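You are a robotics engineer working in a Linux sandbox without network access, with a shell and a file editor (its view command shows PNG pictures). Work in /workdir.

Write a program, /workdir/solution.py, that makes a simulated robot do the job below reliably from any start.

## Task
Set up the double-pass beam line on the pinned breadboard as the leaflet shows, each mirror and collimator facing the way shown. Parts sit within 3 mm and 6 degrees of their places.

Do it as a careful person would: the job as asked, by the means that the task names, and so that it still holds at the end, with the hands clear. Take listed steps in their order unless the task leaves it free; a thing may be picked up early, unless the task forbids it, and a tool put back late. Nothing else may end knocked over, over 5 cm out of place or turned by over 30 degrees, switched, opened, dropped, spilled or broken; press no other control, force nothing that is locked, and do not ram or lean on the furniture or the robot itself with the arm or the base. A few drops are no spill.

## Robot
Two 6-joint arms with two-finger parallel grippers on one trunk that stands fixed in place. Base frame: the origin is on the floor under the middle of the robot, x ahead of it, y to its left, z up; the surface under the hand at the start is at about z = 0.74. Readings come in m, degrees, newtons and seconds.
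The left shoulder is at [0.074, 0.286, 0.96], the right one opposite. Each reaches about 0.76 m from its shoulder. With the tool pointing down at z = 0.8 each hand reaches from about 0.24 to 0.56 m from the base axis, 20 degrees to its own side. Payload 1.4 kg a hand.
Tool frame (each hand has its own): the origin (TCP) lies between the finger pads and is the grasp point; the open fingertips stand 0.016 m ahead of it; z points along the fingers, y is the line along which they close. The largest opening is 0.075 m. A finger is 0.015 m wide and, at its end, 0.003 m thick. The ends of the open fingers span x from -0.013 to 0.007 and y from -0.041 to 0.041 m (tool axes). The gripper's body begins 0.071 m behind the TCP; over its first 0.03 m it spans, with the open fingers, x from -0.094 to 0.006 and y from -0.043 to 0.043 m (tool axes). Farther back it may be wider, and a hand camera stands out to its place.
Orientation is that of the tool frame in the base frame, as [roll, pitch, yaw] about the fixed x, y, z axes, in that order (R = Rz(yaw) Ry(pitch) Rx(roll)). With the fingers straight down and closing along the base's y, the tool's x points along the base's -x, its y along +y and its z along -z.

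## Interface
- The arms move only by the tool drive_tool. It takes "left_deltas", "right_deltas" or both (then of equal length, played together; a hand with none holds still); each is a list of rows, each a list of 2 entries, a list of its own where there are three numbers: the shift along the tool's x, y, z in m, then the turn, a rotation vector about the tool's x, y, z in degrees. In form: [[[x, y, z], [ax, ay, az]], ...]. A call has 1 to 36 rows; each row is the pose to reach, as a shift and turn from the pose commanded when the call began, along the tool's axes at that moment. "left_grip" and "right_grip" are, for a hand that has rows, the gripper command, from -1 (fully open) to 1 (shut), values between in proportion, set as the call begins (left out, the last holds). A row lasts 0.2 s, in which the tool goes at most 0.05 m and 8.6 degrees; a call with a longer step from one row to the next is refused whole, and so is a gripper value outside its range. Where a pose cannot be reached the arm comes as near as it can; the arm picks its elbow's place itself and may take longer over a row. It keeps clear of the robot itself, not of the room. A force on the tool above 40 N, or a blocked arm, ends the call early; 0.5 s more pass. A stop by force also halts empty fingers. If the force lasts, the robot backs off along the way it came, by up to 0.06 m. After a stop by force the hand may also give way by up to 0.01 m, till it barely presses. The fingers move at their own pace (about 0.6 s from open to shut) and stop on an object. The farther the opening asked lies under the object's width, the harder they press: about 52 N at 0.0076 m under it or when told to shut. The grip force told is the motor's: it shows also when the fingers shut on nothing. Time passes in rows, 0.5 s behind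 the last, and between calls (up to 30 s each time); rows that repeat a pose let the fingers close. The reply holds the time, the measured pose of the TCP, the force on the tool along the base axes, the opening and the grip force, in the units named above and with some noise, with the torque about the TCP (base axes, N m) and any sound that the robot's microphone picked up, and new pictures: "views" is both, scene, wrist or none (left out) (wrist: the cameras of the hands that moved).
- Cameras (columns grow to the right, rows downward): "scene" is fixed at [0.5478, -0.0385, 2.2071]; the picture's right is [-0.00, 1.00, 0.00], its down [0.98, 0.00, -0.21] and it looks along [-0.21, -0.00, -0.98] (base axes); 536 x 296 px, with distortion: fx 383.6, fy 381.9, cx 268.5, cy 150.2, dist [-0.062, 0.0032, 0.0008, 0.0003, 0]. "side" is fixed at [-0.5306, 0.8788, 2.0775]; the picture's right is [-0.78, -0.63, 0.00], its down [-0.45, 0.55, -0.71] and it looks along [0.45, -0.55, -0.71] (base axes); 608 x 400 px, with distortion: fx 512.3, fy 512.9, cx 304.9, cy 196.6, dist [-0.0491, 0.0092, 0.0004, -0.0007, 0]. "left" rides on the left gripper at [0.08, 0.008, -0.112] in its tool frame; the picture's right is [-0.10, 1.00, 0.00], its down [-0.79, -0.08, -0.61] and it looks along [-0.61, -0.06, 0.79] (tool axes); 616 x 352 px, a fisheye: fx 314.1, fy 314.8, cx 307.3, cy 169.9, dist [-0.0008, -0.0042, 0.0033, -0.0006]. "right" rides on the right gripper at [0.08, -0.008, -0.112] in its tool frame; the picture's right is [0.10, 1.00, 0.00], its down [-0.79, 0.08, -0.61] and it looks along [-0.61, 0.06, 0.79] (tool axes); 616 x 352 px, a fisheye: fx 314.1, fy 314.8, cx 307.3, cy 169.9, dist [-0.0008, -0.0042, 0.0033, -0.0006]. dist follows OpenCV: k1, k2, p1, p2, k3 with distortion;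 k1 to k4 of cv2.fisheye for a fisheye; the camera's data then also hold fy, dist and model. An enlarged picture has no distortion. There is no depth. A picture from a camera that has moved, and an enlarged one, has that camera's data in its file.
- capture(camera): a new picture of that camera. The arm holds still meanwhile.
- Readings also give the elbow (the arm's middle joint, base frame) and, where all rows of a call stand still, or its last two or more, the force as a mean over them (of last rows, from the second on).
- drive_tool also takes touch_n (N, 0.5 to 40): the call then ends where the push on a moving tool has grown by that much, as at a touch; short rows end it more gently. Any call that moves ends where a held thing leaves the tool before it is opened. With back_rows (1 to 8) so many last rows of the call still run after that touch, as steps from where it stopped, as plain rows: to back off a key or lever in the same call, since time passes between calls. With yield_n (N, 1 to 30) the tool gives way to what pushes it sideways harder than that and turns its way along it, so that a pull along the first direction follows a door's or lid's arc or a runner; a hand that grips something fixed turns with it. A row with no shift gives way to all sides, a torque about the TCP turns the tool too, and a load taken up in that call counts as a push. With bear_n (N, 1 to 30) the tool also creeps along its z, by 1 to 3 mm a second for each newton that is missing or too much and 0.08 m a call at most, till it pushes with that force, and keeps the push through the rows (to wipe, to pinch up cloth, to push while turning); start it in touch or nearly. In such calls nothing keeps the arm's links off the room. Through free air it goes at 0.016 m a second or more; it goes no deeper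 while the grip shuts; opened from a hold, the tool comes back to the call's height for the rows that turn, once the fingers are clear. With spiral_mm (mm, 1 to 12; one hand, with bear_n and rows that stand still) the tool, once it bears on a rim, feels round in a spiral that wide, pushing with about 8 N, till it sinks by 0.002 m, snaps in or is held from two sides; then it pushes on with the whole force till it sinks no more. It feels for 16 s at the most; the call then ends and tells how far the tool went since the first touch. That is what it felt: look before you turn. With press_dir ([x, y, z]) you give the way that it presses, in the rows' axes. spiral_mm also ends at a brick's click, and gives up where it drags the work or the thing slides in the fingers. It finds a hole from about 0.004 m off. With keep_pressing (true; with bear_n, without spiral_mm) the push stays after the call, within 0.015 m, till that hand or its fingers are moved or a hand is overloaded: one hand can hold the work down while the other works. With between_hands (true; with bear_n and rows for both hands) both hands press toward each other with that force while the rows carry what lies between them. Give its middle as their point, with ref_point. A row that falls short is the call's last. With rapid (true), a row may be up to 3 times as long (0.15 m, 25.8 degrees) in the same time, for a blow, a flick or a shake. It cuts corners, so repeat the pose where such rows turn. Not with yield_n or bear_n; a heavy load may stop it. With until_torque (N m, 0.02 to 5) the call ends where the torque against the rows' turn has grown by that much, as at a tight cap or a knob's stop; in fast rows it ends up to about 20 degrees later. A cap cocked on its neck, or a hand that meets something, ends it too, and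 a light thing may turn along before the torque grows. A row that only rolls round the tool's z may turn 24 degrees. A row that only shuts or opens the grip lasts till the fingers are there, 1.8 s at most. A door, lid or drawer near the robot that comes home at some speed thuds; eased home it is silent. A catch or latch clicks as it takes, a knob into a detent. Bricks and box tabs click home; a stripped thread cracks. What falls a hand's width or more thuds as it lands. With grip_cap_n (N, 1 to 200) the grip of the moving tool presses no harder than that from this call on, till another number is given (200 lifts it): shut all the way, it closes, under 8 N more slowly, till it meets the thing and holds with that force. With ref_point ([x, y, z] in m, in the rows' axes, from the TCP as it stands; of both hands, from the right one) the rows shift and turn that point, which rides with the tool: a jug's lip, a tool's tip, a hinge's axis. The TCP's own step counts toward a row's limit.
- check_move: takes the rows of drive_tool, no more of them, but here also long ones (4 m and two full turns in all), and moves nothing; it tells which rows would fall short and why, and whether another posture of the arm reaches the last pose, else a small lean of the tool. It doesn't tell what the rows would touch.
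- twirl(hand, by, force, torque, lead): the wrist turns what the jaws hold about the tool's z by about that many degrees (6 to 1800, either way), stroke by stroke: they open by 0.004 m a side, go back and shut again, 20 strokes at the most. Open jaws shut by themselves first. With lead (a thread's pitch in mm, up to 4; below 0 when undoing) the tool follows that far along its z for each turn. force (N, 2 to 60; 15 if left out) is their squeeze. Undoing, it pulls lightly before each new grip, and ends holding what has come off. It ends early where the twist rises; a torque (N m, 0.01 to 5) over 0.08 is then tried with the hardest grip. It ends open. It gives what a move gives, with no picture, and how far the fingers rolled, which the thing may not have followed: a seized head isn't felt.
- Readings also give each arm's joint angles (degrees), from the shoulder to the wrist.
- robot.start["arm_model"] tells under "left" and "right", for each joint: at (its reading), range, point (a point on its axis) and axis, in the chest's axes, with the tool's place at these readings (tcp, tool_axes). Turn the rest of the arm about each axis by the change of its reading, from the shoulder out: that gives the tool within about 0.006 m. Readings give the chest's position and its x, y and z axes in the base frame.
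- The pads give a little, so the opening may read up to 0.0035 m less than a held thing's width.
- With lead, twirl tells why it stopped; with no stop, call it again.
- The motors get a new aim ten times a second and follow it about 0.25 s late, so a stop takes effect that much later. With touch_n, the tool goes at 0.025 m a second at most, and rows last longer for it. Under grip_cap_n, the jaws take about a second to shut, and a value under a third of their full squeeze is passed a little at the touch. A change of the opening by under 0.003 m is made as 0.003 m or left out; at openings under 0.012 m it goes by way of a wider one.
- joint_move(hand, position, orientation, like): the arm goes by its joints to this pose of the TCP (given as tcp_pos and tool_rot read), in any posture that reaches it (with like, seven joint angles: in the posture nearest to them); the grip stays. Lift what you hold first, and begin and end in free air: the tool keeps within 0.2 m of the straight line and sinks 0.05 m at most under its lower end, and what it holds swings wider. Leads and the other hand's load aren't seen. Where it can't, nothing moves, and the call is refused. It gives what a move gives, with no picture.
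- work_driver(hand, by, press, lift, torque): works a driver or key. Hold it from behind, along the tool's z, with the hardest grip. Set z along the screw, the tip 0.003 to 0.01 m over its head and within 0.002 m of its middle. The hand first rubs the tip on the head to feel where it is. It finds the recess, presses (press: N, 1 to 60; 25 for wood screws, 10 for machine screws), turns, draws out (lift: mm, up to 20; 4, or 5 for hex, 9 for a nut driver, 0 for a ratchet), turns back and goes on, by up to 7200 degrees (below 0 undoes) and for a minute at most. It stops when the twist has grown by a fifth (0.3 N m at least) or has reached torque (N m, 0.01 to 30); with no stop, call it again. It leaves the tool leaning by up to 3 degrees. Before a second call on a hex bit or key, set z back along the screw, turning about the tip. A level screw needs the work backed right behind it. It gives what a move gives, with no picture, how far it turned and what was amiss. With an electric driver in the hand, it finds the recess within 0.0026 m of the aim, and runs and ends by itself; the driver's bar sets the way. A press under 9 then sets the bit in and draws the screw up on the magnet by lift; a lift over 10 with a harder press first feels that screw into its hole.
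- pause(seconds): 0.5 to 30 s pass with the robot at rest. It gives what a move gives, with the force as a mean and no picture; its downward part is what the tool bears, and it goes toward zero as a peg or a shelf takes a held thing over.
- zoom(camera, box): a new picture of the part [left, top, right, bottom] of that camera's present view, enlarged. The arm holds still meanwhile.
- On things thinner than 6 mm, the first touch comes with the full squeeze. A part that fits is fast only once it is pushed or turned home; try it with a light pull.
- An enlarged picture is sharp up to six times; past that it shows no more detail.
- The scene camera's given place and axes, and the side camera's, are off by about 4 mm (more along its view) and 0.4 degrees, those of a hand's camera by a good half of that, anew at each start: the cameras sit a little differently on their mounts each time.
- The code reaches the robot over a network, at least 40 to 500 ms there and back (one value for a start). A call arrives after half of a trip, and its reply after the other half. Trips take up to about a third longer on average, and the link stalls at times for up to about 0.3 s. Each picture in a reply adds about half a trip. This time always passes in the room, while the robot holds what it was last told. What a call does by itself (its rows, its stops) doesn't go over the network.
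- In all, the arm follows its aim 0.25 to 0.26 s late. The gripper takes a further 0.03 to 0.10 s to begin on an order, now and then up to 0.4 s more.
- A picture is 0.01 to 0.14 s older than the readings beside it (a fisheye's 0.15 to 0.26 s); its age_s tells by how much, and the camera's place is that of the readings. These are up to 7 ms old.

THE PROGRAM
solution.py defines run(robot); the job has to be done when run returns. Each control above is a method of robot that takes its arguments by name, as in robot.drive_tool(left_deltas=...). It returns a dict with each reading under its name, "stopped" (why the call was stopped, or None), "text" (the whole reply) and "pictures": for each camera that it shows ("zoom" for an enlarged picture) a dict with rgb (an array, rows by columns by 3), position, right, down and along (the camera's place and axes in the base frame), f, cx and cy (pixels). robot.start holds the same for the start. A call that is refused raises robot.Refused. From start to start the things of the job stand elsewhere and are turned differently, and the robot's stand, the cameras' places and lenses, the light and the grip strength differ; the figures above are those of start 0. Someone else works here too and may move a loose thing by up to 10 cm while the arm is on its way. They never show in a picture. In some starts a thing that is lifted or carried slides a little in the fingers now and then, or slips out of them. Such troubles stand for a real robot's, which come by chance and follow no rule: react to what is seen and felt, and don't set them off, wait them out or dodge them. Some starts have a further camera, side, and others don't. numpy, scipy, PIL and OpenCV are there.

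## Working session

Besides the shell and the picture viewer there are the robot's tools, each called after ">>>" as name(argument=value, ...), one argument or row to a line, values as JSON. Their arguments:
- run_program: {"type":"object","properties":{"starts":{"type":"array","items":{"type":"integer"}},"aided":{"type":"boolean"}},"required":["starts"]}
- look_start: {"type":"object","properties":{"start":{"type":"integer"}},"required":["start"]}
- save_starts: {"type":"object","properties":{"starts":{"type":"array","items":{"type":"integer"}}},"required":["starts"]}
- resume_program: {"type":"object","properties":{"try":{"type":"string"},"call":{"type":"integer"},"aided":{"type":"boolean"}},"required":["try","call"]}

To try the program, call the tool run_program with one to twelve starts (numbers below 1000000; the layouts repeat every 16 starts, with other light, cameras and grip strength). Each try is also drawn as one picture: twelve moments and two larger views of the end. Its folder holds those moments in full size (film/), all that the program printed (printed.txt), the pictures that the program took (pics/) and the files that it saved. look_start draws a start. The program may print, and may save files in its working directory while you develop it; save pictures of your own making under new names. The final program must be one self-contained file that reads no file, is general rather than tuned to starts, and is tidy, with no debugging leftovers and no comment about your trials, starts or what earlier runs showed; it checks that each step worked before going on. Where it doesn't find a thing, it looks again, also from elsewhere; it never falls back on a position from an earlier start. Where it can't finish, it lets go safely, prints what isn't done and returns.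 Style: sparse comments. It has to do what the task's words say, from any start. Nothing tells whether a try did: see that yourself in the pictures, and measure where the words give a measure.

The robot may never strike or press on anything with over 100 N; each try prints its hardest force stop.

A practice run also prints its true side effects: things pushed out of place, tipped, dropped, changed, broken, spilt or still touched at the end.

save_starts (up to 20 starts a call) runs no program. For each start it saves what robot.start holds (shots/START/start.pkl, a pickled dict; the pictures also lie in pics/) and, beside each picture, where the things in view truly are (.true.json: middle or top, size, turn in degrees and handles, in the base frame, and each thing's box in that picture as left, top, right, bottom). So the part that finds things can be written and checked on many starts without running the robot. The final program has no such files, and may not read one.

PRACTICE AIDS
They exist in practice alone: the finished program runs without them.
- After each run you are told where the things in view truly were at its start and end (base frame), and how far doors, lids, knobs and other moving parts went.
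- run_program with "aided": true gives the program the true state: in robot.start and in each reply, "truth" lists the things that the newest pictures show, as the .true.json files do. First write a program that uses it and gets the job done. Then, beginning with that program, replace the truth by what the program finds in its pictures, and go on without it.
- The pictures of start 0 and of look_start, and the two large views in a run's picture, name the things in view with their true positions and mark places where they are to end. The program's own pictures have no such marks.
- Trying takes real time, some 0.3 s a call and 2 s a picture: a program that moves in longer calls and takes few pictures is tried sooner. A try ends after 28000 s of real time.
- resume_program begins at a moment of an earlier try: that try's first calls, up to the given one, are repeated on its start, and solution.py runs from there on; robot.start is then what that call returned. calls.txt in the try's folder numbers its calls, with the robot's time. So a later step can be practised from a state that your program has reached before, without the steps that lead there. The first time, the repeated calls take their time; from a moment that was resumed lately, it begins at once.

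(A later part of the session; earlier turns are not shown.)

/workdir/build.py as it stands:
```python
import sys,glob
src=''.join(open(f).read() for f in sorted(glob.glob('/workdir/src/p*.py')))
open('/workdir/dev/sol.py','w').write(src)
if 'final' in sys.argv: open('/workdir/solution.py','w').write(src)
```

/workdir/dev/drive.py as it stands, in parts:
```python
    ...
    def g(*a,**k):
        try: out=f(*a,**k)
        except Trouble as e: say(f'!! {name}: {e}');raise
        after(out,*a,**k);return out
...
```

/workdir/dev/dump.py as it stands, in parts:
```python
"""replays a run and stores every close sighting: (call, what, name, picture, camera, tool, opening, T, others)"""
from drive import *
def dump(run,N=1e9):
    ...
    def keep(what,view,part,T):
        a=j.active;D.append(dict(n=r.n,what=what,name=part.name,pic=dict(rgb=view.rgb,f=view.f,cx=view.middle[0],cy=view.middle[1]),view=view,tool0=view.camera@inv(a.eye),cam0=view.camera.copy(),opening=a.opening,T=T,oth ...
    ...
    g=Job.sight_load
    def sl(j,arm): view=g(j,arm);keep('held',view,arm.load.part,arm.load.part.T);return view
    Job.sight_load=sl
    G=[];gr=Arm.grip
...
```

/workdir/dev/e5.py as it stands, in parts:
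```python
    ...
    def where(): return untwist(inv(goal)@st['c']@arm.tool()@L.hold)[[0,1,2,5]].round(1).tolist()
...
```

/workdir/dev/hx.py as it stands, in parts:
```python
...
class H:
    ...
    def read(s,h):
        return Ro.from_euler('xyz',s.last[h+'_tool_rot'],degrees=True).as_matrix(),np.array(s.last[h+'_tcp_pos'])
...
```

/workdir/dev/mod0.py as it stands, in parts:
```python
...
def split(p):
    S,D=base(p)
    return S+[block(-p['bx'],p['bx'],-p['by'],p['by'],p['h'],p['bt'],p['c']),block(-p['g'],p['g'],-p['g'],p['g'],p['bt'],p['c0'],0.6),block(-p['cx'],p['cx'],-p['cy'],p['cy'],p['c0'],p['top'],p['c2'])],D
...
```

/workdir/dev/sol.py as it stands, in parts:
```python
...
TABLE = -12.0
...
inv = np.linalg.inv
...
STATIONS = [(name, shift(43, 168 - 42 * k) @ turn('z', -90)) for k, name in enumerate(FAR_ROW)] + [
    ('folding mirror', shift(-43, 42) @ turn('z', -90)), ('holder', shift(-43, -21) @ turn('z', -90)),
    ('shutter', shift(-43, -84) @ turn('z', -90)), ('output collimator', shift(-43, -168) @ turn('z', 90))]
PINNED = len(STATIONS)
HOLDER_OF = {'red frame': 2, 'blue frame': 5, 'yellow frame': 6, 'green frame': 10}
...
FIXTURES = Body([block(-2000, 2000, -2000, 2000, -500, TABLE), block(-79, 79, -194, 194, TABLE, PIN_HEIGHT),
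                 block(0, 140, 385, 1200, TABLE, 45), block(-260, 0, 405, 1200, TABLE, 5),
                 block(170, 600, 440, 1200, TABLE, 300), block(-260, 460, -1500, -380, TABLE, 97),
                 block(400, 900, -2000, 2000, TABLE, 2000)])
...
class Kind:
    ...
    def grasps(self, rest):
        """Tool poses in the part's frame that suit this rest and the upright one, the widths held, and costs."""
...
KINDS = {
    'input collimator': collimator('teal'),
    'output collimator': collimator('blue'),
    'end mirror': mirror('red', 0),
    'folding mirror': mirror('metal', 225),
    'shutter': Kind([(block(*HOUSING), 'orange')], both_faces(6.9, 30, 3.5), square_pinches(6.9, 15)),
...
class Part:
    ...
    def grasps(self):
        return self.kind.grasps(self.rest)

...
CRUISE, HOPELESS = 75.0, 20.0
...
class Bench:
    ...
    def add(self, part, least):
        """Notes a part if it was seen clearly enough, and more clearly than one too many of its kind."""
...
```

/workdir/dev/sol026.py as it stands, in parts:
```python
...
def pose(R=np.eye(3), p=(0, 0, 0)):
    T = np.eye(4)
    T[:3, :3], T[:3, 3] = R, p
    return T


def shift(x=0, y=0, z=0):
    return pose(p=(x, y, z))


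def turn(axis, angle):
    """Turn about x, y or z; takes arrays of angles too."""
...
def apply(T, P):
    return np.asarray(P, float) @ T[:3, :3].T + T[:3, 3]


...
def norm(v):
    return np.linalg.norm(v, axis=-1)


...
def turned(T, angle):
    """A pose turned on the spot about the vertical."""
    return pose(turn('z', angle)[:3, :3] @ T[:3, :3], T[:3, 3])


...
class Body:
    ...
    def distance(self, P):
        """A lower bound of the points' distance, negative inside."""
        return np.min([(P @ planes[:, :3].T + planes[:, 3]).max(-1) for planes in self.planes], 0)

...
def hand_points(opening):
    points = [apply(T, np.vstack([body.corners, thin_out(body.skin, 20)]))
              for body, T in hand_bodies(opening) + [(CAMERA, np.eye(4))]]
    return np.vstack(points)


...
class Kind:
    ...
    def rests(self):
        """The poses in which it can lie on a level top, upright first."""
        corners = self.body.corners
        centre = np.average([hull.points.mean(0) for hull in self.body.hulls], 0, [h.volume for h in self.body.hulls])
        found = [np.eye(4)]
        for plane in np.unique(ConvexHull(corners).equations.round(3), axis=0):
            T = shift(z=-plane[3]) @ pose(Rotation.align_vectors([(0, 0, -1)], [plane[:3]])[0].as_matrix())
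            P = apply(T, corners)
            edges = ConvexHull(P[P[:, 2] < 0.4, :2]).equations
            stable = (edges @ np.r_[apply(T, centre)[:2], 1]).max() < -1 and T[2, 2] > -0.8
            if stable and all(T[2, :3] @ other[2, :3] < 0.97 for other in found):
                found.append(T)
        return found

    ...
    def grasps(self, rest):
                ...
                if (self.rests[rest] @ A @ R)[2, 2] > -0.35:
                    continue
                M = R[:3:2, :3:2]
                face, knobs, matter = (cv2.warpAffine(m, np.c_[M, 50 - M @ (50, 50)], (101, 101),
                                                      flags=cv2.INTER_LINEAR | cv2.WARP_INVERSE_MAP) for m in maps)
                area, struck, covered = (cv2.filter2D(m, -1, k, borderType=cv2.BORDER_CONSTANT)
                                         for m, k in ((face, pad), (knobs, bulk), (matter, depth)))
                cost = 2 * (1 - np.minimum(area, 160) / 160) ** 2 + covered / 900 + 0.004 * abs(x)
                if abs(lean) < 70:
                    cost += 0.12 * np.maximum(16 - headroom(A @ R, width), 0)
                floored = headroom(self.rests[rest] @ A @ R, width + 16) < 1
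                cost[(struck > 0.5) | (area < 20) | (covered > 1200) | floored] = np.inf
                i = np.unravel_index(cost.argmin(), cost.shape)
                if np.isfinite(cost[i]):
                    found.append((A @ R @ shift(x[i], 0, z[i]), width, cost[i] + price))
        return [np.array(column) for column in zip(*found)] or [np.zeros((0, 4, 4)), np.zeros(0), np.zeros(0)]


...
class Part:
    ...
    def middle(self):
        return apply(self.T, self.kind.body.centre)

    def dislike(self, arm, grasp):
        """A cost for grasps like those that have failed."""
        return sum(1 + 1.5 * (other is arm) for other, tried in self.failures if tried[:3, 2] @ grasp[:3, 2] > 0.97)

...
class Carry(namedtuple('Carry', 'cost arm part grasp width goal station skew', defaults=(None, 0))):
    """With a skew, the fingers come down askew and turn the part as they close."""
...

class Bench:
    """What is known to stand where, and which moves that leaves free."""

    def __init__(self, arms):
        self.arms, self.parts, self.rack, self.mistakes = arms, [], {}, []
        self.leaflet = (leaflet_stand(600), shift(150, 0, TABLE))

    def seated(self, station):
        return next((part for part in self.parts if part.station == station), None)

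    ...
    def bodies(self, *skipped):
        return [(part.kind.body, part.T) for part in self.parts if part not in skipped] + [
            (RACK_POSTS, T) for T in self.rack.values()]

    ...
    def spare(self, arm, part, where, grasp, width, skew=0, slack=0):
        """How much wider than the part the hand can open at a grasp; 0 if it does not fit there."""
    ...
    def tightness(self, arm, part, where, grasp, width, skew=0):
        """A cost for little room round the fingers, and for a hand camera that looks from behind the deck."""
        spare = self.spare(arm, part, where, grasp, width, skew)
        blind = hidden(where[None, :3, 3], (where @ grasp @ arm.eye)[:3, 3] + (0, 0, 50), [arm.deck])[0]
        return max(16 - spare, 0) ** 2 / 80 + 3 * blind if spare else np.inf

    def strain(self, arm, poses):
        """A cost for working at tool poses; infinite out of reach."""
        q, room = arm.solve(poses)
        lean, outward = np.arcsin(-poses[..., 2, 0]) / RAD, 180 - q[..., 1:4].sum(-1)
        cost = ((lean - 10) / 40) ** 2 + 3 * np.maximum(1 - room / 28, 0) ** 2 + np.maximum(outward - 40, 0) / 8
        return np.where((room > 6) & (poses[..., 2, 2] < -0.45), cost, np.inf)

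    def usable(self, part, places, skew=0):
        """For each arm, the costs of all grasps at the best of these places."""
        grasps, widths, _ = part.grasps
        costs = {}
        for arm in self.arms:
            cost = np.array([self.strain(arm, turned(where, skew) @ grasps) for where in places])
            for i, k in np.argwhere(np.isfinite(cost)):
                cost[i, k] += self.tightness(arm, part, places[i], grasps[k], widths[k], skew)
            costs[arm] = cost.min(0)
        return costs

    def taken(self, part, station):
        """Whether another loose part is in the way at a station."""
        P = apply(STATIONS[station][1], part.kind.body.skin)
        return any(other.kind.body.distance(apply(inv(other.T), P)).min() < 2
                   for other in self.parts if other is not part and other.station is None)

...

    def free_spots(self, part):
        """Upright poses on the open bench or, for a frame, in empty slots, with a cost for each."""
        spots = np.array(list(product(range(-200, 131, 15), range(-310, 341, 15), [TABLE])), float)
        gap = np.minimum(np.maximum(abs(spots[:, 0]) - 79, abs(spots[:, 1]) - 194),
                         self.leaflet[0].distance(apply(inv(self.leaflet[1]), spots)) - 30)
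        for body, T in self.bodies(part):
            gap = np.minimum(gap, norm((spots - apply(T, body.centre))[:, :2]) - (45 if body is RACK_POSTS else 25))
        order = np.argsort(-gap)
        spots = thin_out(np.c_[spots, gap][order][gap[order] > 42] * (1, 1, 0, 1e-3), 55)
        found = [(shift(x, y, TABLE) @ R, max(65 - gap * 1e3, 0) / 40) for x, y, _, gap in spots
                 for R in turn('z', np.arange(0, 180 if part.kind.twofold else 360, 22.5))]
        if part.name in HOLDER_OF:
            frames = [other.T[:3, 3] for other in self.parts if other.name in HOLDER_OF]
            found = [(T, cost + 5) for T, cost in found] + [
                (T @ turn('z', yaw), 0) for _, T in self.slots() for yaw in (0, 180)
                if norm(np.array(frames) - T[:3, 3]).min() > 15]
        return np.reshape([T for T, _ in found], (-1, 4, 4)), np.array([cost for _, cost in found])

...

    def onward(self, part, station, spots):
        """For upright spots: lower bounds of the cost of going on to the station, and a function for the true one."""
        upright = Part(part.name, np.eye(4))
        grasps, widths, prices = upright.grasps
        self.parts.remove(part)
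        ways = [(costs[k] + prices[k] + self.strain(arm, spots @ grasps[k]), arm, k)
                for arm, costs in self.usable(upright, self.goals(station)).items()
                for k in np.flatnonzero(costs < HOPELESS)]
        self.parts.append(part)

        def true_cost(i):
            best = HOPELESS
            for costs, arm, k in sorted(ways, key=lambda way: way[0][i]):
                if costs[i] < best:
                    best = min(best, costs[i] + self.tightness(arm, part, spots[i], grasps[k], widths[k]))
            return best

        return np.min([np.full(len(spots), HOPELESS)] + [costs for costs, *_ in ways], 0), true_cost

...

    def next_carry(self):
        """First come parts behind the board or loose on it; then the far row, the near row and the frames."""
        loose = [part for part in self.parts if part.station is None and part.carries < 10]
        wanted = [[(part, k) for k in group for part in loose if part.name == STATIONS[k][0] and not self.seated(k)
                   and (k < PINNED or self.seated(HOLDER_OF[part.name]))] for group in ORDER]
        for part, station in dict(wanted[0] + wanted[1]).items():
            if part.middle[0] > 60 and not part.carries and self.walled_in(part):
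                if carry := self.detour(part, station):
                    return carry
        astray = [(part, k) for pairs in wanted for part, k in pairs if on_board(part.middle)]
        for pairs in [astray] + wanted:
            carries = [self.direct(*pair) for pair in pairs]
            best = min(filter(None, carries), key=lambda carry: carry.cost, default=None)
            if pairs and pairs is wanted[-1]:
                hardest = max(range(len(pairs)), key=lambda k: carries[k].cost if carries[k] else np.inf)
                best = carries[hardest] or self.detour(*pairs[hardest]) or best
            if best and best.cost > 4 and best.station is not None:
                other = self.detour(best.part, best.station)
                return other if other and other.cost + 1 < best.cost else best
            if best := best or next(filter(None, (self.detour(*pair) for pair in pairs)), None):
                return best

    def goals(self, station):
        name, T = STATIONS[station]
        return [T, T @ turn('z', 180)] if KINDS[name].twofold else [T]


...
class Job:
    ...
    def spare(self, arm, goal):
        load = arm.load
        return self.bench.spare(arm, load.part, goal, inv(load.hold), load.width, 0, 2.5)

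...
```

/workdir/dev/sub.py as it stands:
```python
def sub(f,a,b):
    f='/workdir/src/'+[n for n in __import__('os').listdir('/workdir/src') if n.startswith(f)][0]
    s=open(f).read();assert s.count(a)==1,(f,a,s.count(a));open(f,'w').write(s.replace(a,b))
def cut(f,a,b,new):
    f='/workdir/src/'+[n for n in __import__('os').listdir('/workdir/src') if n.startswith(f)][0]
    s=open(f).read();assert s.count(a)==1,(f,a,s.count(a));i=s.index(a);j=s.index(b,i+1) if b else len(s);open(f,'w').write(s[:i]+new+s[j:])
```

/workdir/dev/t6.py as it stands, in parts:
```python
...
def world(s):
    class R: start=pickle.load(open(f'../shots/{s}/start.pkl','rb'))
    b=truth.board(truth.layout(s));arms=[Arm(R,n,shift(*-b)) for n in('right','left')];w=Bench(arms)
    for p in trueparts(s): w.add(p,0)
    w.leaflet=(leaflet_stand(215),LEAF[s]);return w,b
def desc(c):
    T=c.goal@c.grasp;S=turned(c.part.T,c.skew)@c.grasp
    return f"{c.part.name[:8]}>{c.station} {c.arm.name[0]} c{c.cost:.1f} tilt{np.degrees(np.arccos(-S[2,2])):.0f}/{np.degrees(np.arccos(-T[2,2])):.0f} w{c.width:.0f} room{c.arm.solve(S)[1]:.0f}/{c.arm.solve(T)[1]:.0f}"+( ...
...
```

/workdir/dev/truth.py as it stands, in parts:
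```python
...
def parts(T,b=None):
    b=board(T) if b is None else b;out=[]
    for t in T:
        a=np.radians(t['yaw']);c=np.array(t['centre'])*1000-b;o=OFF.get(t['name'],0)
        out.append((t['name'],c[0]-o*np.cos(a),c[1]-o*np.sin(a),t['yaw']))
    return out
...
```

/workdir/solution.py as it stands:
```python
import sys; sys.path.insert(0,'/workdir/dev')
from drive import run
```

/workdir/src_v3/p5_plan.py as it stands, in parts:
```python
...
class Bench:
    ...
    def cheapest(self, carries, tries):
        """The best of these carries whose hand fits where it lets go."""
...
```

```bash
cd /workdir/dev; python3 - <<'E'
s=open('dump.py').read()
s=s.replace("from drive import *","import sys,os\nif __name__=='__main__' and os.path.exists(f'/workdir/runs/{sys.argv[1]}/sol.py'): sys.path.insert(0,f'/workdir/runs/{sys.argv[1]}')\nfrom drive import *")
s=s.replace("    def sl(j,arm): view=g(j,arm);keep('held',view,arm.load.part,arm.load.part.T);return view","    def sl(j,arm):\n        L=arm.load;b=dict(anchor=L.anchor,hold=L.hold,lscore=L.score,width=L.width,load=id(L));view=g(j,arm);keep('held',view,arm.load.part,arm.load.part.T);D[-1].update(b);return view")
open('dump.py','w').write(s)
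E
export OMP_NUM_THREADS=1 OPENBLAS_NUM_THREADS=1
(for s in 77 82 86 88 78 85 80 90 79 91 81 76; do python3 dump.py 026_start$s > /tmp/dump$s.txt 2>&1; done) > /dev/null 2>&1 &
cat fake.py; cat truth.py; sed -n 1,60p viz.py
```

```text
from rec import *
from viz import *
import truth,glob
NAME={'shutter block':'shutter','splitter block':'splitter','iris mount':'iris','slotted holder':'holder','half-wave plate':'red frame','framed lens':'blue frame','quarter-wave plate':'yellow frame'}
RUNS=['012_start2','012_start9']+[f'013_start{s}' for s in (17,19,20,21,22,23,24,27,28,29,30,31)]
def trueparts(s):
    T=truth.layout(s%16);return [Part(NAME.get(n,n),shift(x,y,RACK_FLOOR if 'frame' in NAME.get(n,n) else TABLE)@turn('z',a)) for n,x,y,a in truth.parts(T)+[('green frame',-41.3,-314,-90)]]
class Fake:
    def __init__(s,run):
        s.r=Replay(run);s.start=s.r.start;s.tiles=pickle.load(open(f'/workdir/runs/{run}/tiles.pkl','rb'))[0];s.n=0;s.num=int(run.split('start')[1])
    def joint_move(s,**k): return s.r.joint_move(**k)
    def zoom(s,camera,box):
        s.n+=1
        if s.n<=1:
            out=s.r.zoom();
            if s.n==1: s.wide=out['pictures']['zoom']
            return out
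        L=s.start['pictures']['scene'];C=picture_pose(L);c=(np.array(box[:2])+box[2:])/2
        d=unit(np.r_[(c-(L['cx'],L['cy']))/L['f'],1]);x=unit(np.cross((0,1,0),d));R=C[:3,:3]@np.array([x,np.cross(d,x),d]).T
        H,W=L['rgb'].shape[:2];z=W/(box[2]-box[0]);f=L['f']*z;K=np.array([[f,0,W/2],[0,f,H/2],[0,0,1]]);k=2 if z<4.5 else 1
        out=np.zeros((H*k,W*k,3),np.uint8)
        for t in [s.wide]+s.tiles:
            Kt=np.array([[t['f'],0,t['cx']],[0,t['f'],t['cy']],[0,0,1]]);M=np.array([[k,0,(k-1)/2],[0,k,(k-1)/2],[0,0,1]])@K@R.T@picture_pose(t)[:3,:3]@inv(Kt)
            m=np.zeros(t['rgb'].shape[:2],np.uint8);m[3:-3,3:-3]=1;m=cv2.warpPerspective(m,M,(W*k,H*k),flags=0)>0
            if m.any(): out[m]=cv2.warpPerspective(t['rgb'],M,(W*k,H*k),flags=cv2.INTER_CUBIC)[m]
        return {'pictures':{'zoom':dict(rgb=cv2.resize(out,(W,H),interpolation=cv2.INTER_AREA),f=f,cx=W/2,cy=H/2,position=L['position'],right=R[:,0],down=R[:,1],along=R[:,2])}}
def job(run):
    r=Fake(run);j=Job(r);j.find_board();return j,trueparts(r.num)
import pickle,json,glob,numpy as np
def layout(s):
    d={}
    for f in glob.glob(f'/workdir/shots/{s}/pics/*.true.json'):
        j=json.load(open(f));j=j if isinstance(j,list) else j.get('things',j)
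        for t in j: d[(t['name'],tuple(t['centre']))]=t
    return list(d.values())
OFF={'input collimator':-4,'output collimator':-4,'end mirror':2,'folding mirror':-4.5}
def board(T):
    l=[t for t in T if t['name']=='framed lens'][0]['centre'];return np.array([l[0]*1000-30.7,l[1]*1000+266,752])
def parts(T,b=None):
    b=board(T) if b is None else b;out=[]
    for t in T:
        a=np.radians(t['yaw']);c=np.array(t['centre'])*1000-b;o=OFF.get(t['name'],0)
        out.append((t['name'],c[0]-o*np.cos(a),c[1]-o*np.sin(a),t['yaw']))
    return out
if __name__=='__main__':
    import cv2
    im=np.full((700,1000,3),255,np.uint8);A=[];gaps=[]
    cv2.rectangle(im,(500-194,350-79),(500+194,350+79),(0,0,0))
    for s in range(16):
        T=layout(s);P=[p for p in parts(T) if 'plate' not in p[0] and 'lens' not in p[0]];print(s,len(P),board(T),end='; ')
        X=np.array([p[1:3] for p in P]);D=np.linalg.norm(X[:,None]-X,axis=2)+np.eye(len(X))*1e3;gaps.append(D.min())
        for n,x,y,a in P:
            A.append((x,y));cv2.polylines(im,[cv2.boxPoints(((500-y,350-x),(54,24),-a)).astype(int)],True,(200,100,0))
    A=np.array(A);print(A.min(0),A.max(0),np.round(gaps));cv2.imwrite('../v.png',im)
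import cv2,numpy as np,sol
from sol import *
from mont import mont
def base(v,sc=1.5,gamma=0.8): return cv2.resize((255*(v.rgb[:,:,::-1]/255.)**gamma).astype(np.uint8),None,fx=sc,fy=sc,interpolation=cv2.INTER_CUBIC)
def dots(im,v,U,cols,r=7):
    sc=im.shape[1]/v.size[0]
    for (x,y),c in zip(U,cols):
        if abs(x)<3000 and abs(y)<3000: cv2.circle(im,(int((x+.5)*sc*8-4),int((y+.5)*sc*8-4)),r,c,-1,cv2.LINE_AA,3)
    return im
def drawfit(im,v,body,T,covers=(),r=7):
    E=v.edges_of(body,T,covers)
    if len(E[0])==0: return im
    o,w,J=v.edge_offsets(T,E,2);s=np.sqrt(w)*np.exp(-.5*(o/.9)**2)
    return dots(im,v,v.pixels(apply(T,E[0])),[(0,255,0) if k>.5 else (255,0,255) for k in s],r)
def label(im,t,y=18): cv2.putText(im,t,(5,y),0,.6,(0,0,0),4);cv2.putText(im,t,(5,y),0,.6,(0,255,255),1);return im
def loadviews(run):
    import pickle
    return [View(p,c,[(b,T@t,2.5) for b,t in hand_bodies(o)]) for p,c,T,o in pickle.load(open(f'/workdir/runs/{run}/views.pkl','rb'))]
```

```bash
cd /workdir/dev; export OMP_NUM_THREADS=1 OPENBLAS_NUM_THREADS=1; python3 - <<'E'
from sol import *
import time
for n,k in KINDS.items():
    if 'frame' in n and n!='red frame': continue
    out=[]
    for r,T in enumerate(k.rests):
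        t=time.time();g,w,c=k.grasps(r)
        up=(g[:,2,2]<-0.45);ly=((T@g)[:,2,2]<-0.45)
        out.append(f"r{r} up{T[2,:3].round(2).tolist()} n{len(g)} both{(up&ly).sum()} w{sorted(set(w.round().astype(int).tolist()))} c{c.min(initial=9):.1f}/{c[up&ly].min(initial=9):.1f}")
    print(n);print('  '+'\n  '.join(out))
E
```

```text
input collimator
  r0 up[0.0, 0.0, 1.0] n104 both100 w[14, 30] c0.4/0.4
  r1 up[0.96, 0.0, 0.29] n45 both17 w[30] c0.5/0.5
  r2 up[0.78, 0.55, -0.3] n51 both2 w[14, 30] c0.4/4.9
  r3 up[0.78, -0.55, -0.3] n51 both2 w[14, 30] c0.4/4.9
  r4 up[0.69, 0.0, -0.72] n23 both0 w[30] c0.5/9.0
  r5 up[0.0, 0.95, -0.3] n35 both5 w[14] c0.3/1.2
  r6 up[0.0, -0.95, -0.3] n34 both5 w[14] c0.4/1.2
  r7 up[-0.99, 0.0, -0.13] n36 both6 w[30] c0.6/0.9
output collimator
  r0 up[0.0, 0.0, 1.0] n104 both100 w[14, 30] c0.4/0.4
  r1 up[0.96, 0.0, 0.29] n45 both17 w[30] c0.5/0.5
  r2 up[0.78, 0.55, -0.3] n51 both2 w[14, 30] c0.4/4.9
  r3 up[0.78, -0.55, -0.3] n51 both2 w[14, 30] c0.4/4.9
  r4 up[0.69, 0.0, -0.72] n23 both0 w[30] c0.5/9.0
  r5 up[0.0, 0.95, -0.3] n35 both5 w[14] c0.3/1.2
  r6 up[0.0, -0.95, -0.3] n34 both5 w[14] c0.4/1.2
  r7 up[-0.99, 0.0, -0.13] n36 both6 w[30] c0.6/0.9
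end mirror
  r0 up[0.0, 0.0, 1.0] n78 both75 w[10, 28] c0.5/0.5
  r1 up[0.98, 0.0, -0.19] n33 both4 w[28] c0.6/1.6
  r2 up[0.0, 0.94, -0.33] n24 both3 w[10] c1.1/3.4
  r3 up[0.0, -0.94, -0.33] n13 both3 w[10] c1.6/5.4
  r4 up[-0.99, 0.09, 0.07] n39 both11 w[28] c0.4/0.4
folding mirror
  r0 up[0.0, 0.0, 1.0] n78 both75 w[10, 28] c0.4/0.4
  r1 up[0.98, 0.0, 0.21] n64 both22 w[10, 28] c1.1/1.1
  r2 up[0.24, 0.86, -0.45] n14 both0 w[10, 28] c0.5/9.0
  r3 up[0.0, 0.93, -0.37] n14 both0 w[10, 28] c1.0/9.0
  r4 up[0.0, -0.92, -0.39] n22 both0 w[10, 28] c1.0/9.0
  r5 up[-0.6, -0.6, -0.54] n19 both0 w[28] c0.6/9.0
  r6 up[-1.0, 0.0, -0.01] n15 both4 w[10] c1.7/4.5
shutter
  r0 up[0.0, 0.0, 1.0] n104 both100 w[14, 30] c0.4/0.4
  r1 up[0.99, 0.0, -0.13] n36 both6 w[30] c0.5/0.8
  r2 up[0.0, 0.95, -0.3] n35 both5 w[14] c0.3/1.2
  r3 up[0.0, -0.95, -0.3] n34 both5 w[14] c0.3/1.2
  r4 up[-0.99, 0.0, -0.13] n36 both6 w[30] c0.5/0.8
modulator
  r0 up[0.0, 0.0, 1.0] n100 both96 w[24, 30] c0.4/0.4
  r1 up[1.0, 0.01, 0.0] n42 both11 w[30] c0.5/0.5
  r2 up[0.0, 0.95, -0.32] n55 both6 w[24] c0.2/1.6
  r3 up[0.0, -0.95, -0.32] n55 both6 w[24] c0.3/1.6
  r4 up[-1.0, 0.01, 0.0] n42 both11 w[30] c0.5/0.5
isolator
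  r0 up[0.0, 0.0, 1.0] n96 both94 w[28] c0.4/0.4
  r1 up[1.0, 0.0, 0.0] n42 both11 w[28] c1.2/1.2
  r2 up[0.0, 0.89, -0.45] n45 both2 w[28] c0.3/3.9
  r3 up[0.0, -0.89, -0.45] n45 both2 w[28] c0.3/3.9
  r4 up[-0.99, 0.01, 0.11] n44 both13 w[28] c1.2/1.2
splitter
  r0 up[0.0, 0.0, 1.0] n104 both100 w[24, 29] c0.6/0.6
  r1 up[1.0, 0.0, 0.0] n40 both10 w[29] c0.7/1.0
  r2 up[0.0, 0.95, -0.32] n55 both6 w[24] c0.2/1.7
  r3 up[0.0, -0.95, -0.32] n55 both6 w[24] c0.2/1.7
  r4 up[-1.0, 0.0, 0.0] n40 both10 w[29] c0.7/1.0
iris
  r0 up[0.0, 0.0, 1.0] n94 both92 w[7, 30] c0.4/0.4
  r1 up[0.98, 0.0, -0.22] n28 both4 w[30] c2.8/4.8
  r2 up[0.0, 0.9, -0.43] n26 both2 w[7] c0.3/3.6
  r3 up[0.0, -0.9, -0.43] n26 both2 w[7] c0.3/3.6
  r4 up[-0.98, 0.0, -0.22] n28 both4 w[30] c2.8/4.8
holder
  r0 up[0.0, 0.0, 1.0] n96 both92 w[14, 34] c0.3/0.3
  r1 up[0.98, 0.0, -0.18] n33 both4 w[34] c0.4/2.2
  r2 up[0.0, 0.94, -0.35] n31 both4 w[14] c0.2/2.6
  r3 up[0.0, -0.94, -0.35] n31 both4 w[14] c0.2/2.6
  r4 up[-0.98, 0.0, -0.18] n33 both4 w[34] c0.4/2.2
red frame
  r0 up[0.0, 0.0, 1.0] n102 both98 w[6, 26] c0.3/0.3
  r1 up[1.0, 0.0, 0.0] n26 both2 w[26] c1.6/1.9
  r2 up[0.0, 1.0, 0.0] n44 both11 w[6] c0.3/0.3
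  r3 up[0.0, -1.0, 0.0] n44 both11 w[6] c0.3/0.3
  r4 up[-1.0, 0.0, 0.0] n26 both2 w[26] c1.6/1.9
```

```bash
cd /workdir/dev; cat > /tmp/e1.py <<'E'
from sub import *
cut('p5','    def usable(self','    def taken(self','''    def usable(self, part, rest, places, skew=0):
        """The grasps for a rest that suit one of these places, each as its cost, the arm and its number."""
        grasps, widths, prices = part.kind.grasps(rest)
        found = []
        for arm, k in product(self.arms, range(len(grasps))):
            strains, cost = self.strain(arm, turned(np.array(places), skew) @ grasps[k]), HOPELESS
            for i in np.argsort(strains)[:5]:
                if strains[i] < cost:
                    cost = min(cost, strains[i] + self.tightness(arm, part, places[i], grasps[k], widths[k], skew))
            if cost < HOPELESS:
                found.append((cost + prices[k] + part.dislike(arm, grasps[k]), arm, k))
        return found

''')
sub('p1','''    return pose(turn('z', angle)[:3, :3] @ T[:3, :3], T[:3, 3])
''','''    return np.concatenate([(turn('z', angle) @ T)[..., :3], T[..., 3:]], -1)
''')
sub('p5','''    def free_spots(self, part):
        """Upright poses on the open bench or, for a frame, in empty slots, with a cost for each."""''','''    def free_spots(self, part, rest=0):
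        """Poses on the open bench or, for a frame, in empty slots, with a cost for each."""''')
sub('p5','''        found = [(shift(x, y, TABLE) @ R, max(65 - gap * 1e3, 0) / 40) for x, y, _, gap in spots
                 for R in turn('z', np.arange(0, 180 if part.kind.twofold else 360, 22.5))]
        if part.name in HOLDER_OF:
''','''        ways = turn('z', np.arange(0, 180 if part.kind.twofold and not rest else 360, 22.5)) @ part.kind.rests[rest]
        found = [(shift(x, y, TABLE) @ T, max(65 - gap * 1e3, 0) / 40) for x, y, _, gap in spots for T in ways]
        if part.name in HOLDER_OF and not rest:
''')
cut('p5','    def onward(self','    def next_carry(self','''    def onward(self, part, station, rest, spots):
        """Lower bounds of the cost of going on from spots, and a function for the true one.
        An upright part goes on to its station, one that lies to where it can be stood up."""
        grasps, widths, _ = part.kind.grasps(rest)
        ways = [(cost + self.strain(arm, spots @ grasps[k]), arm, k)
                for cost, arm, k in self.usable(part, rest, self.free_spots(part)[0] if rest else self.goals(station))]

        def true_cost(i):
            best = HOPELESS
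            for costs, arm, k in sorted(ways, key=lambda way: way[0][i]):
                if costs[i] < best:
                    best = min(best, costs[i] + self.tightness(arm, part, spots[i], grasps[k], widths[k]))
            return best

        return np.min([np.full(len(spots), HOPELESS)] + [costs for costs, *_ in ways], 0), true_cost

    def relay(self, part, station, rest, picks):
        """The best carry by one of these picks to a free spot, where the part is left in that rest; or None."""
        spots, crowding = self.free_spots(part, rest)
        if not picks or not len(spots):
            return None
        grasps, widths, _ = part.grasps
        bounds, true_cost = self.onward(part, station, rest, spots)
        way = norm(spots[:, :2, 3] - part.T[:2, 3]) + norm(spots[:, :2, 3] - STATIONS[station][1][:2, 3])
        totals = np.array([0.5 * (cost + self.strain(arm, spots @ grasps[k])) for cost, arm, k, _ in picks])
        totals += bounds + crowding + way / 600 + 3 * bool(rest)
        checked = set()
        while np.isfinite(totals.min()) and len(checked) < 1500:
            n, i = np.unravel_index(totals.argmin(), totals.shape)
            _, arm, k, skew = picks[n]
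            if i not in checked:
                totals[:, i] += true_cost(i) - bounds[i]
                checked.add(i)
            elif (n, i) not in checked:
                totals[n, i] += self.tightness(arm, part, spots[i], grasps[k], widths[k])
                checked.add((n, i))
            else:
                return Carry(totals[n, i], arm, part, grasps[k], widths[k], spots[i], None, skew)

    def detour(self, part, station):
        """The first of two or more carries, or None. A part that lies may have to be laid another way first."""
        for skews in ((0,), (15, -15), (30, -30)):
            picks = [(*pick, skew) for skew in skews for pick in self.usable(part, part.rest, [part.T], skew)]
            best = None
            for rest in sorted(range(len(part.kind.rests) if part.rest else 1), key=lambda k: k not in (0, part.rest)):
                best = cheapest(best, self.relay(part, station, rest, picks))
                if best and best.cost < (HOPELESS if rest else 8):
                    break
            if best:
                return best

    def walled_in(self, part):
        """Whether the part would be hard to get at with the board filled."""
        ghosts = [Part(*STATIONS[k]) for k in range(PINNED) if not self.seated(k)]
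        self.parts += ghosts
        costs = [cost for cost, *_ in self.usable(part, part.rest, [part.T])]
        del self.parts[len(self.parts) - len(ghosts):]
        return min(costs, default=np.inf) > 3.7

''')
sub('p5','''class Bench:''','''def cheapest(*carries):
    return min(filter(None, carries), key=lambda carry: carry.cost, default=None)


class Bench:''')
sub('p5','''            best = min(filter(None, carries), key=lambda carry: carry.cost, default=None)
''','''            best = cheapest(*carries)
''')
sub('p5','other.cost + 1 < best.cost','other.cost + 1 + best.part.carries < best.cost')
sub('p2','''            T = shift(z=-plane[3]) @ pose(Rotation.align_vectors([(0, 0, -1)], [plane[:3]])[0].as_matrix())
''','''            T = pose(Rotation.align_vectors([(0, 0, -1)], [plane[:3]])[0].as_matrix())
            T = shift(*-apply(T, self.body.centre)[:2], -plane[3]) @ T
''')
E
python3 - <<'E'
import sys;sys.path.insert(0,'/workdir/dev');exec(open('/tmp/e1.py').read())
E
cd ..; python3 build.py
cat > dev/t50.py <<'E'
"""planner with one part lying near where it stood"""
from t6 import *
def case(seed,face=0.8):
    rng=np.random.default_rng(seed);s=seed%16;w,b=world(s)
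    for a in w.arms: a.cal[:6]=rng.normal(0,1.7,6)
    p=w.parts[rng.integers(len(w.parts))]
    free=[k for k in range(len(STATIONS))]
    ks=[k for k in free if STATIONS[k][0]==p.name];st=ks[rng.integers(len(ks))];free.remove(st)
    frac=1 if st>=PINNED else rng.uniform(0,.7) if st<9 else rng.uniform(.7,1)
    for k in free:
        if k<PINNED and (rng.uniform()<frac/.7 if k<9 else rng.uniform()<(frac-.7)/.3):
            o=next(o for o in w.parts if o is not p and o.station is None and o.name==STATIONS[k][0]);o.T=STATIONS[k][1];o.station=k
    R=p.kind.rests;faces=[k for k in range(1,len(R)) if abs(R[k][2,0])>.9];others=[k for k in range(1,len(R)) if k not in faces]
    r=rng.choice(faces if rng.uniform()<face else others);T0=p.T
    for _ in range(300):
        T=shift(*(T0[:2,3]+rng.normal(0,30,2)),TABLE)@turn('z',rng.uniform(0,360))@R[r];P=apply(T,p.kind.body.skin)
        if FIXTURES.distance(P+(0,0,.5))[P[:,2]>TABLE+1].min()>0 and w.leaflet[0].distance(apply(inv(w.leaflet[1]),P)).min()>0 and all(bd.distance(apply(inv(t),P)).min()>1 for bd,t in w.bodies(p)) and (P[:,0]+b[0]).min()>170: break
    p.T=T;return w,b,p,st
if __name__=='__main__':
  for seed in eval(sys.argv[1]):
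    w,b,p,st=case(seed);t=time.time();out=[];head=f"{seed} {p.name[:9]} r{p.rest} {(p.middle[:2]).round().astype(int).tolist()} b{b[0]:.0f}"
    w.parts=[p]+[o for o in w.parts if o is not p]
    for o in w.parts[1:]: o.carries=99
    while c:=w.next_carry():
        p.T=c.goal;p.station=c.station;p.carries+=1;out.append(desc(c).split('>')[1].replace('None',f'r{p.rest}'))
    print('ok  ' if p.station is not None else 'FAIL',head,round(time.time()-t),'s','; '.join(out)[:170],flush=True)
E
cd dev; export OMP_NUM_THREADS=1 OPENBLAS_NUM_THREADS=1; timeout 570 python3 t50.py "range(40)"
```

```text
FAIL 0 folding m r5 [-155, -164] b458 445 s r5 r c23.9 tilt3/3 w28 room53/53; r5 r c23.8 tilt3/3 w28 room53/53; r5 r c23.8 tilt3/3 w28 room53/53; r5 r c23.8 tilt3/3 w28 room53/53; r5 r c23.8 tilt3/3 w28 room53/53; 
FAIL 1 red frame r1 [1, -347] b508 3 s 
ok   2 holder r4 [-76, 301] b558 5 s r4 l c9.4 tilt11/11 w34 room35/35; r0 l c4.5 tilt45/45 w34 room29/29; 2 l c1.0 tilt35/35 w14 room56/56
ok   3 shutter r1 [-155, 276] b458 5 s r0 l c3.9 tilt50/50 w30 room29/29; 11 r c0.4 tilt10/10 w14 room82/82
ok   4 yellow fr r1 [-68, -243] b508 14 s r1 r c8.9 tilt5/5 w26 room62/62 skew15; r0 r c3.2 tilt55/55 w26 room28/28; 15 r c0.4 tilt20/20 w6 room55/55
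ok   5 iris r1 [19, 276] b558 8 s r1 l c13.3 tilt17/17 w30 room39/39; r0 l c5.6 tilt45/45 w30 room28/28; 7 r c0.5 tilt20/20 w7 room29/29
ok   6 holder r4 [-129, 137] b608 4 s r0 l c4.0 tilt45/45 w34 room39/39; 10 r c0.5 tilt20/20 w14 room34/34
FAIL 7 holder r4 [-171, -202] b458 68 s r4 r c24.3 tilt4/4 w34 room42/42; r4 r c23.8 tilt9/9 w34 room44/44; r4 r c23.8 tilt9/9 w34 room44/44; r4 r c23.8 tilt9/9 w34 room44/44; r4 r c23.8 tilt9/9 w34 room44/44; 
ok   8 splitter r1 [-258, 42] b558 6 s r1 l c7.7 tilt10/10 w29 room27/27; r0 l c3.9 tilt55/55 w29 room23/23; 3 l c1.4 tilt30/30 w24 room27/27
ok   9 holder r4 [51, 311] b558 2 s r4 l c9.2 tilt21/21 w34 room55/55; r0 l c4.5 tilt45/45 w34 room32/32; 2 l c1.0 tilt35/35 w14 room33/33
```

```bash
cd /workdir/dev; export OMP_NUM_THREADS=1 OPENBLAS_NUM_THREADS=1; cat /tmp/dump*.txt; python3 - <<'E'
from t50 import *
w,b,p,st=case(7)
g,W,pr=p.grasps
up=w.free_spots(p)[0];print(len(up),sum(o.station is None for o in w.parts))
print(w.usable(p,p.rest,up))
for k in np.flatnonzero(g[:,2,2]<-.45):
    print(k,W[k],pr[k].round(1),g[k][:3,3],g[k][:3,2],g[k][:3,0],apply(g[k],hand_points(50))[:,2].min())
    for a in w.arms:
        s=w.strain(a,up@g[k]);o=np.argsort(s)[:30];print('  ',a.name,np.isfinite(s).sum(),[w.spare(a,p,up[i],g[k],W[k]) for i in o if np.isfinite(s[i])])
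        sp=w.free_spots(p,p.rest)[0];s=w.strain(a,sp@g[k]);o=np.argsort(s)[:30];print('    lying',np.isfinite(s).sum(),[w.spare(a,p,sp[i],g[k],W[k]) for i in o if np.isfinite(s[i])])
E
```

```text
the fingers did not get round the input collimator
the fingers did not get round the iris
the left arm was stopped: stopped in row 8 (left hand): the held thing left the tool; the commanded pose is now the measured one
the blue frame did not go home
the blue frame is not where it was seen
the yellow frame did not go home
the yellow frame is not where it was seen
202
the right arm was stopped: stopped in row 6 (right hand): the force on the tool passed its limit at 40 N (the readings are from after the stop); the commanded pose is now the measured one
the yellow frame did not go home
the yellow frame is not where it was seen
218
the end mirror has shifted too much in the fingers
the yellow frame did not go home
the yellow frame is not where it was seen
250
176
184 15
[]
29 34.1 5.4 [-12.22   0.    37.83] [ 0.87 -0.   -0.5 ] [ 0.5  -0.    0.87] -21.07626093681501
   right 46 [0, 0, 0, 0, 0, 0, 0, 0, 0, 0, 0, 0, 0, 0, 0, 0, 0, 0, 0, 0, 0, 0, 0, 0, 0, 0, 0, 0, 0, 0]
    lying 155 [0, 0, 0, 0, 0, 0, 0, 0, 0, 16, 0, 0, 16, 16, 16, 16, 16, 16, 16, 16, 16, 16, 0, 0, 16, 16, 16, 16, 0, 16]
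   left 33 [0, 0, 0, 0, 0, 0, 0, 0, 0, 0, 0, 0, 0, 0, 0, 0, 0, 0, 0, 0, 0, 0, 0, 0, 0, 0, 0, 0, 0, 0]
    lying 123 [16, 16, 0, 0, 0, 16, 16, 16, 16, 0, 16, 16, 0, 16, 16, 16, 16, 0, 0, 0, 0, 0, 16, 16, 16, 16, 0, 16, 16, 16]
30 34.1 4.4 [-11.96   0.    35.82] [ 0.82 -0.   -0.57] [ 0.57 -0.    0.82] -15.373825457173403
   right 52 [0, 0, 0, 0, 0, 0, 0, 0, 0, 0, 0, 0, 0, 0, 0, 0, 0, 0, 0, 0, 0, 0, 0, 0, 0, 0, 0, 0, 0, 0]
    lying 142 [0, 0, 0, 0, 0, 0, 16, 16, 0, 0, 16, 0, 16, 16, 16, 16, 16, 0, 16, 16, 16, 16, 16, 16, 16, 0, 0, 16, 0, 16]
   left 37 [0, 0, 0, 0, 0, 0, 0, 0, 0, 0, 0, 0, 0, 0, 0, 0, 0, 0, 0, 0, 0, 0, 0, 0, 0, 0, 0, 0, 0, 0]
    lying 121 [16, 0, 0, 0, 0, 16, 16, 16, 16, 16, 16, 0, 16, 16, 0, 16, 16, 0, 0, 0, 16, 0, 0, 0, 16, 0, 16, 16, 16, 16]
31 34.1 3.3 [-10.97   0.    36.82] [ 0.77 -0.   -0.64] [ 0.64 -0.    0.77] -6.26604457606706
   right 62 [0, 0, 0, 0, 0, 0, 0, 0, 0, 0, 0, 0, 0, 0, 0, 0, 0, 0, 0, 0, 0, 0, 0, 0, 0, 0, 0, 0, 0, 0]
    lying 134 [0, 0, 0, 0, 0, 0, 16, 0, 0, 0, 0, 0, 0, 16, 0, 16, 0, 0, 0, 0, 0, 0, 16, 0, 0, 0, 0, 0, 16, 0]
   left 42 [0, 0, 0, 0, 0, 0, 0, 0, 0, 0, 0, 0, 0, 0, 0, 0, 0, 0, 0, 0, 0, 0, 0, 0, 0, 0, 0, 0, 0, 0]
    lying 111 [16, 0, 0, 0, 16, 0, 16, 16, 16, 16, 16, 16, 16, 0, 0, 16, 0, 0, 0, 0, 16, 0, 0, 0, 16, 16, 0, 0, 0, 0]
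32 34.1 2.2 [-10.61   0.    38.44] [ 0.71 -0.   -0.71] [ 0.71 -0.    0.71] 3.786796564403602
   right 71 [0, 0, 0, 0, 0, 0, 0, 0, 0, 0, 0, 0, 0, 0, 0, 0, 0, 0, 16, 0, 0, 0, 0, 0, 0, 16, 0, 0, 0, 0]
    lying 127 [0, 0, 0, 16, 0, 0, 0, 16, 16, 0, 0, 0, 0, 0, 0, 0, 0, 0, 0, 0, 0, 0, 0, 0, 0, 0, 0, 0, 0, 0]
   left 44 [0, 0, 0, 0, 0, 0, 0, 0, 0, 0, 16, 0, 0, 0, 0, 0, 0, 16, 16, 8, 16, 0, 16, 0, 8, 16, 0, 0, 0, 0]
    lying 108 [16, 0, 16, 0, 0, 0, 0, 16, 0, 0, 16, 0, 16, 0, 0, 0, 0, 0, 0, 0, 0, 0, 0, 0, 16, 16, 0, 16, 0, 0]
```

```bash
cd /workdir/dev; cat > /tmp/e1.py <<'E'
from sub import *
sub('p5','''            for i in np.argsort(strains)[:5]:
                if strains[i] < cost:''','''            for i in np.argsort(strains)[:40]:
                if strains[i] < cost:''')
sub('p5','''        return np.where((room > 6) & (poses[..., 2, 2] < -0.45), cost, np.inf)
''','''        lowest = (poses[..., 2, :3] @ hand_points(14).T).min(-1) + poses[..., 2, 3]
        return np.where((room > 6) & (poses[..., 2, 2] < -0.45) & (lowest > TABLE - 2), cost, np.inf)
''')
sub('p5','''        def true_cost(i):
            best = HOPELESS
''','''        worst = np.inf if rest else HOPELESS

        def true_cost(i):
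            best = worst
''')
sub('p5','''                for cost, arm, k in self.usable(part, rest, self.free_spots(part)[0] if rest else self.goals(station))]

''','''                for cost, arm, k in self.usable(part, rest, self.free_spots(part)[0] if rest else self.goals(station))]
''')
sub('p5','np.full(len(spots), HOPELESS)','np.full(len(spots), worst)')
sub('p2','''        found = []
        for direction, low, high, price in self.pinches:
            A, width = turn('z', direction - 90) @ shift(0, (low + high) / 2, 25), high - low
''','''        pinches = [(turn('z', direction - 90) @ shift(z=25), *others) for direction, *others in self.pinches]
        if rest:
            pinches.append((turn('x', 90), self.body.corners[:, 2].min(), self.body.hulls[0].max_bound[2], 1))
        found = []
        for axes, low, high, price in pinches:
            A, width = axes @ shift(y=(low + high) / 2), high - low
''')
sub('p2','''                if abs(lean) < 70:
''','''                if (A @ R)[2, 2] < -0.4:
''')
E
python3 - <<'E'
import sys;sys.path.insert(0,'/workdir/dev');exec(open('/tmp/e1.py').read())
E
cd ..; python3 build.py
cd dev; export OMP_NUM_THREADS=1 OPENBLAS_NUM_THREADS=1; timeout 570 python3 t50.py "range(40)"
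```

```text
FAIL 0 folding m r5 [-155, -164] b458 72 s 
FAIL 1 red frame r1 [1, -347] b508 6 s 
ok   2 holder r4 [-76, 301] b558 5 s r4 l c9.4 tilt11/11 w34 room35/35; r0 l c4.5 tilt45/45 w34 room29/29; 2 l c1.0 tilt35/35 w14 room56/56
ok   3 shutter r1 [-155, 276] b458 7 s r0 l c3.9 tilt50/50 w30 room29/29; 11 r c0.4 tilt10/10 w14 room82/82
ok   4 yellow fr r1 [-68, -243] b508 8 s r1 r c9.2 tilt5/5 w48 room62/62; r0 r c3.2 tilt55/55 w26 room28/28; 15 r c0.4 tilt20/20 w6 room55/55
ok   5 iris r1 [19, 276] b558 4 s r1 l c13.3 tilt17/17 w30 room39/39; r0 l c5.6 tilt45/45 w30 room28/28; 7 r c0.5 tilt20/20 w7 room29/29
ok   6 holder r4 [-129, 137] b608 3 s r0 l c4.0 tilt45/45 w34 room39/39; 10 r c0.5 tilt20/20 w14 room34/34
ok   7 holder r4 [-171, -202] b458 8 s r4 r c10.0 tilt4/4 w34 room51/51; r0 r c4.1 tilt45/45 w34 room51/51; 5 r c0.4 tilt10/10 w14 room53/53
ok   8 splitter r1 [-258, 42] b558 7 s r1 l c7.7 tilt10/10 w29 room27/27; r0 l c3.9 tilt55/55 w29 room23/23; 3 l c1.4 tilt30/30 w24 room27/27
ok   9 holder r4 [51, 311] b558 3 s r4 l c9.2 tilt21/21 w34 room55/55; r0 l c4.5 tilt45/45 w34 room32/32; 2 l c1.0 tilt35/35 w14 room33/33
ok   10 holder r4 [157, -49] b408 6 s r4 l c13.1 tilt32/32 w34 room61/61; r0 l c4.9 tilt45/45 w34 room40/40; 5 l c0.4 tilt5/5 w14 room28/28
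ok   11 shutter r4 [-208, 229] b508 1 s 11 l c3.6 tilt60/60 w30 room20/20
ok   12 shutter r1 [-81, 366] b458 3 s r0 l c4.2 tilt50/50 w30 room32/32; 11 r c0.4 tilt10/10 w14 room82/82
ok   13 yellow fr r1 [-86, -256] b508 8 s r1 r c9.3 tilt15/15 w48 room45/45; r0 r c3.3 tilt55/55 w26 room19/19; 15 r c0.4 tilt15/15 w6 room50/50
ok   14 input col r7 [-257, 236] b458 4 s r0 l c3.3 tilt60/60 w30 room21/21; 0 l c0.5 tilt15/15 w30 room33/33
ok   15 yellow fr r1 [-89, -315] b508 7 s r1 r c9.0 tilt5/5 w26 room60/60; r0 r c3.6 tilt60/60 w26 room17/17; 15 r c0.5 tilt20/20 w6 room41/41
FAIL 16 iris r4 [147, 122] b458 4 s 
ok   17 holder r1 [41, 321] b508 11 s r1 l c9.5 tilt14/14 w34 room66/66; r0 r c3.8 tilt45/45 w34 room25/25; 10 l c0.4 tilt10/10 w14 room27/27
ok   18 holder r4 [-179, 174] b558 4 s r0 l c5.1 tilt45/45 w34 room36/36; 10 r c0.4 tilt15/15 w14 room29/29
ok   19 red frame r1 [49, -353] b458 17 s r1 r c9.5 tilt0/0 w26 room42/40 skew15; r0 r c3.3 tilt55/55 w26 room21/21; 13 r c0.4 tilt15/15 w6 room32/32
ok   20 holder r4 [188, 175] b508 12 s r4 l c12.9 tilt51/51 w34 room21/21; r0 l c4.4 tilt45/45 w34 room40/40; 2 l c0.8 tilt30/30 w14 room33/33
ok   21 output co r7 [-107, -132] b558 7 s r7 r c7.7 tilt12/12 w30 room66/66; 12 r c4.0 tilt60/60 w30 room16/16
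FAIL 22 end mirro r2 [-105, 220] b608 39 s 
ok   23 output co r2 [-137, -5] b458 11 s r1 r c6.2 tilt7/7 w30 room44/44; r0 r c1.9 tilt45/45 w30 room31/31; 12 r c0.5 tilt10/10 w30 room34/34
ok   24 iris r1 [-261, -167] b558 3 s r1 r c13.0 tilt12/12 w30 room81/81; r0 l c5.6 tilt45/45 w30 room17/17; 7 r c0.8 tilt30/30 w7 room39/39
ok   25 end mirro r1 [-99, 222] b558 3 s r1 l c9.0 tilt9/9 w28 room88/88; r0 r c5.4 tilt45/45 w28 room25/25; 8 r c2.3 tilt25/25 w10 room40/40
ok   26 isolator r4 [-132, -315] b408 11 s r4 r c8.2 tilt6/6 w28 room28/28; 1 l c3.1 tilt35/35 w28 room45/45
FAIL 27 folding m r6 [-191, -167] b508 77 s 
ok   28 holder r4 [36, 302] b458 8 s r4 l c9.5 tilt9/9 w34 room75/75; r0 r c3.4 tilt45/45 w34 room37/37; 10 r c0.4 tilt5/5 w14 room66/66
ok   29 red frame r4 [96, -232] b508 6 s r4 r c9.8 tilt20/20 w48 room44/44; r0 r c3.8 tilt60/60 w26 room15/15; 13 r c0.5 tilt25/25 w6 room29/29
ok   30 holder r2 [-228, -19] b458 10 s r2 r c10.2 tilt5/5 w14 room79/79; 10 l c5.6 tilt60/60 w14 room28/28
ok   31 isolator r4 [-161, 121] b508 3 s r0 l c3.0 tilt60/60 w28 room21/21; 1 l c0.4 tilt15/15 w28 room30/30
ok   32 holder r1 [-57, 219] b458 6 s r1 l c10.6 tilt12/12 w34 room83/83; r0 l c4.0 tilt45/45 w34 room39/39; 6 r c0.4 tilt10/10 w14 room50/50
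ok   33 input col r1 [118, -37] b508 7 s r1 r c7.6 tilt43/43 w46 room47/47; r0 r c2.2 tilt35/35 w30 room50/50; 0 l c0.5 tilt10/10 w14 room38/38
FAIL 34 folding m r6 [-218, -176] b558 48 s 
ok   35 holder r3 [-99, 331] b458 7 s r3 l c10.7 tilt25/25 w14 room70/70; 2 l c6.8 tilt60/60 w14 room43/43
ok   36 input col r7 [-182, 293] b508 2 s r0 l c3.4 tilt60/60 w30 room22/22; 0 l c0.5 tilt15/15 w14 room37/37
ok   37 blue fram r1 [-4, -279] b558 5 s r1 r c9.5 tilt15/15 w48 room65/64 skew-15; r0 r c8.5 tilt55/55 w26 room25/25; 14 r c0.7 tilt30/30 w6 room42/42
ok   38 end mirro r1 [-97, 261] b608 3 s r1 l c9.2 tilt4/4 w28 room27/27; r0 l c7.2 tilt45/45 w28 room43/43; 8 r c3.9 tilt30/30 w10 room10/10
ok   39 folding m r1 [-213, -315] b458 31 s r1 r c7.8 tilt12/12 w46 room71/71; r0 r c2.4 tilt50/50 w28 room26/26; 9 r c0.6 tilt5/5 w28 room58/58
```

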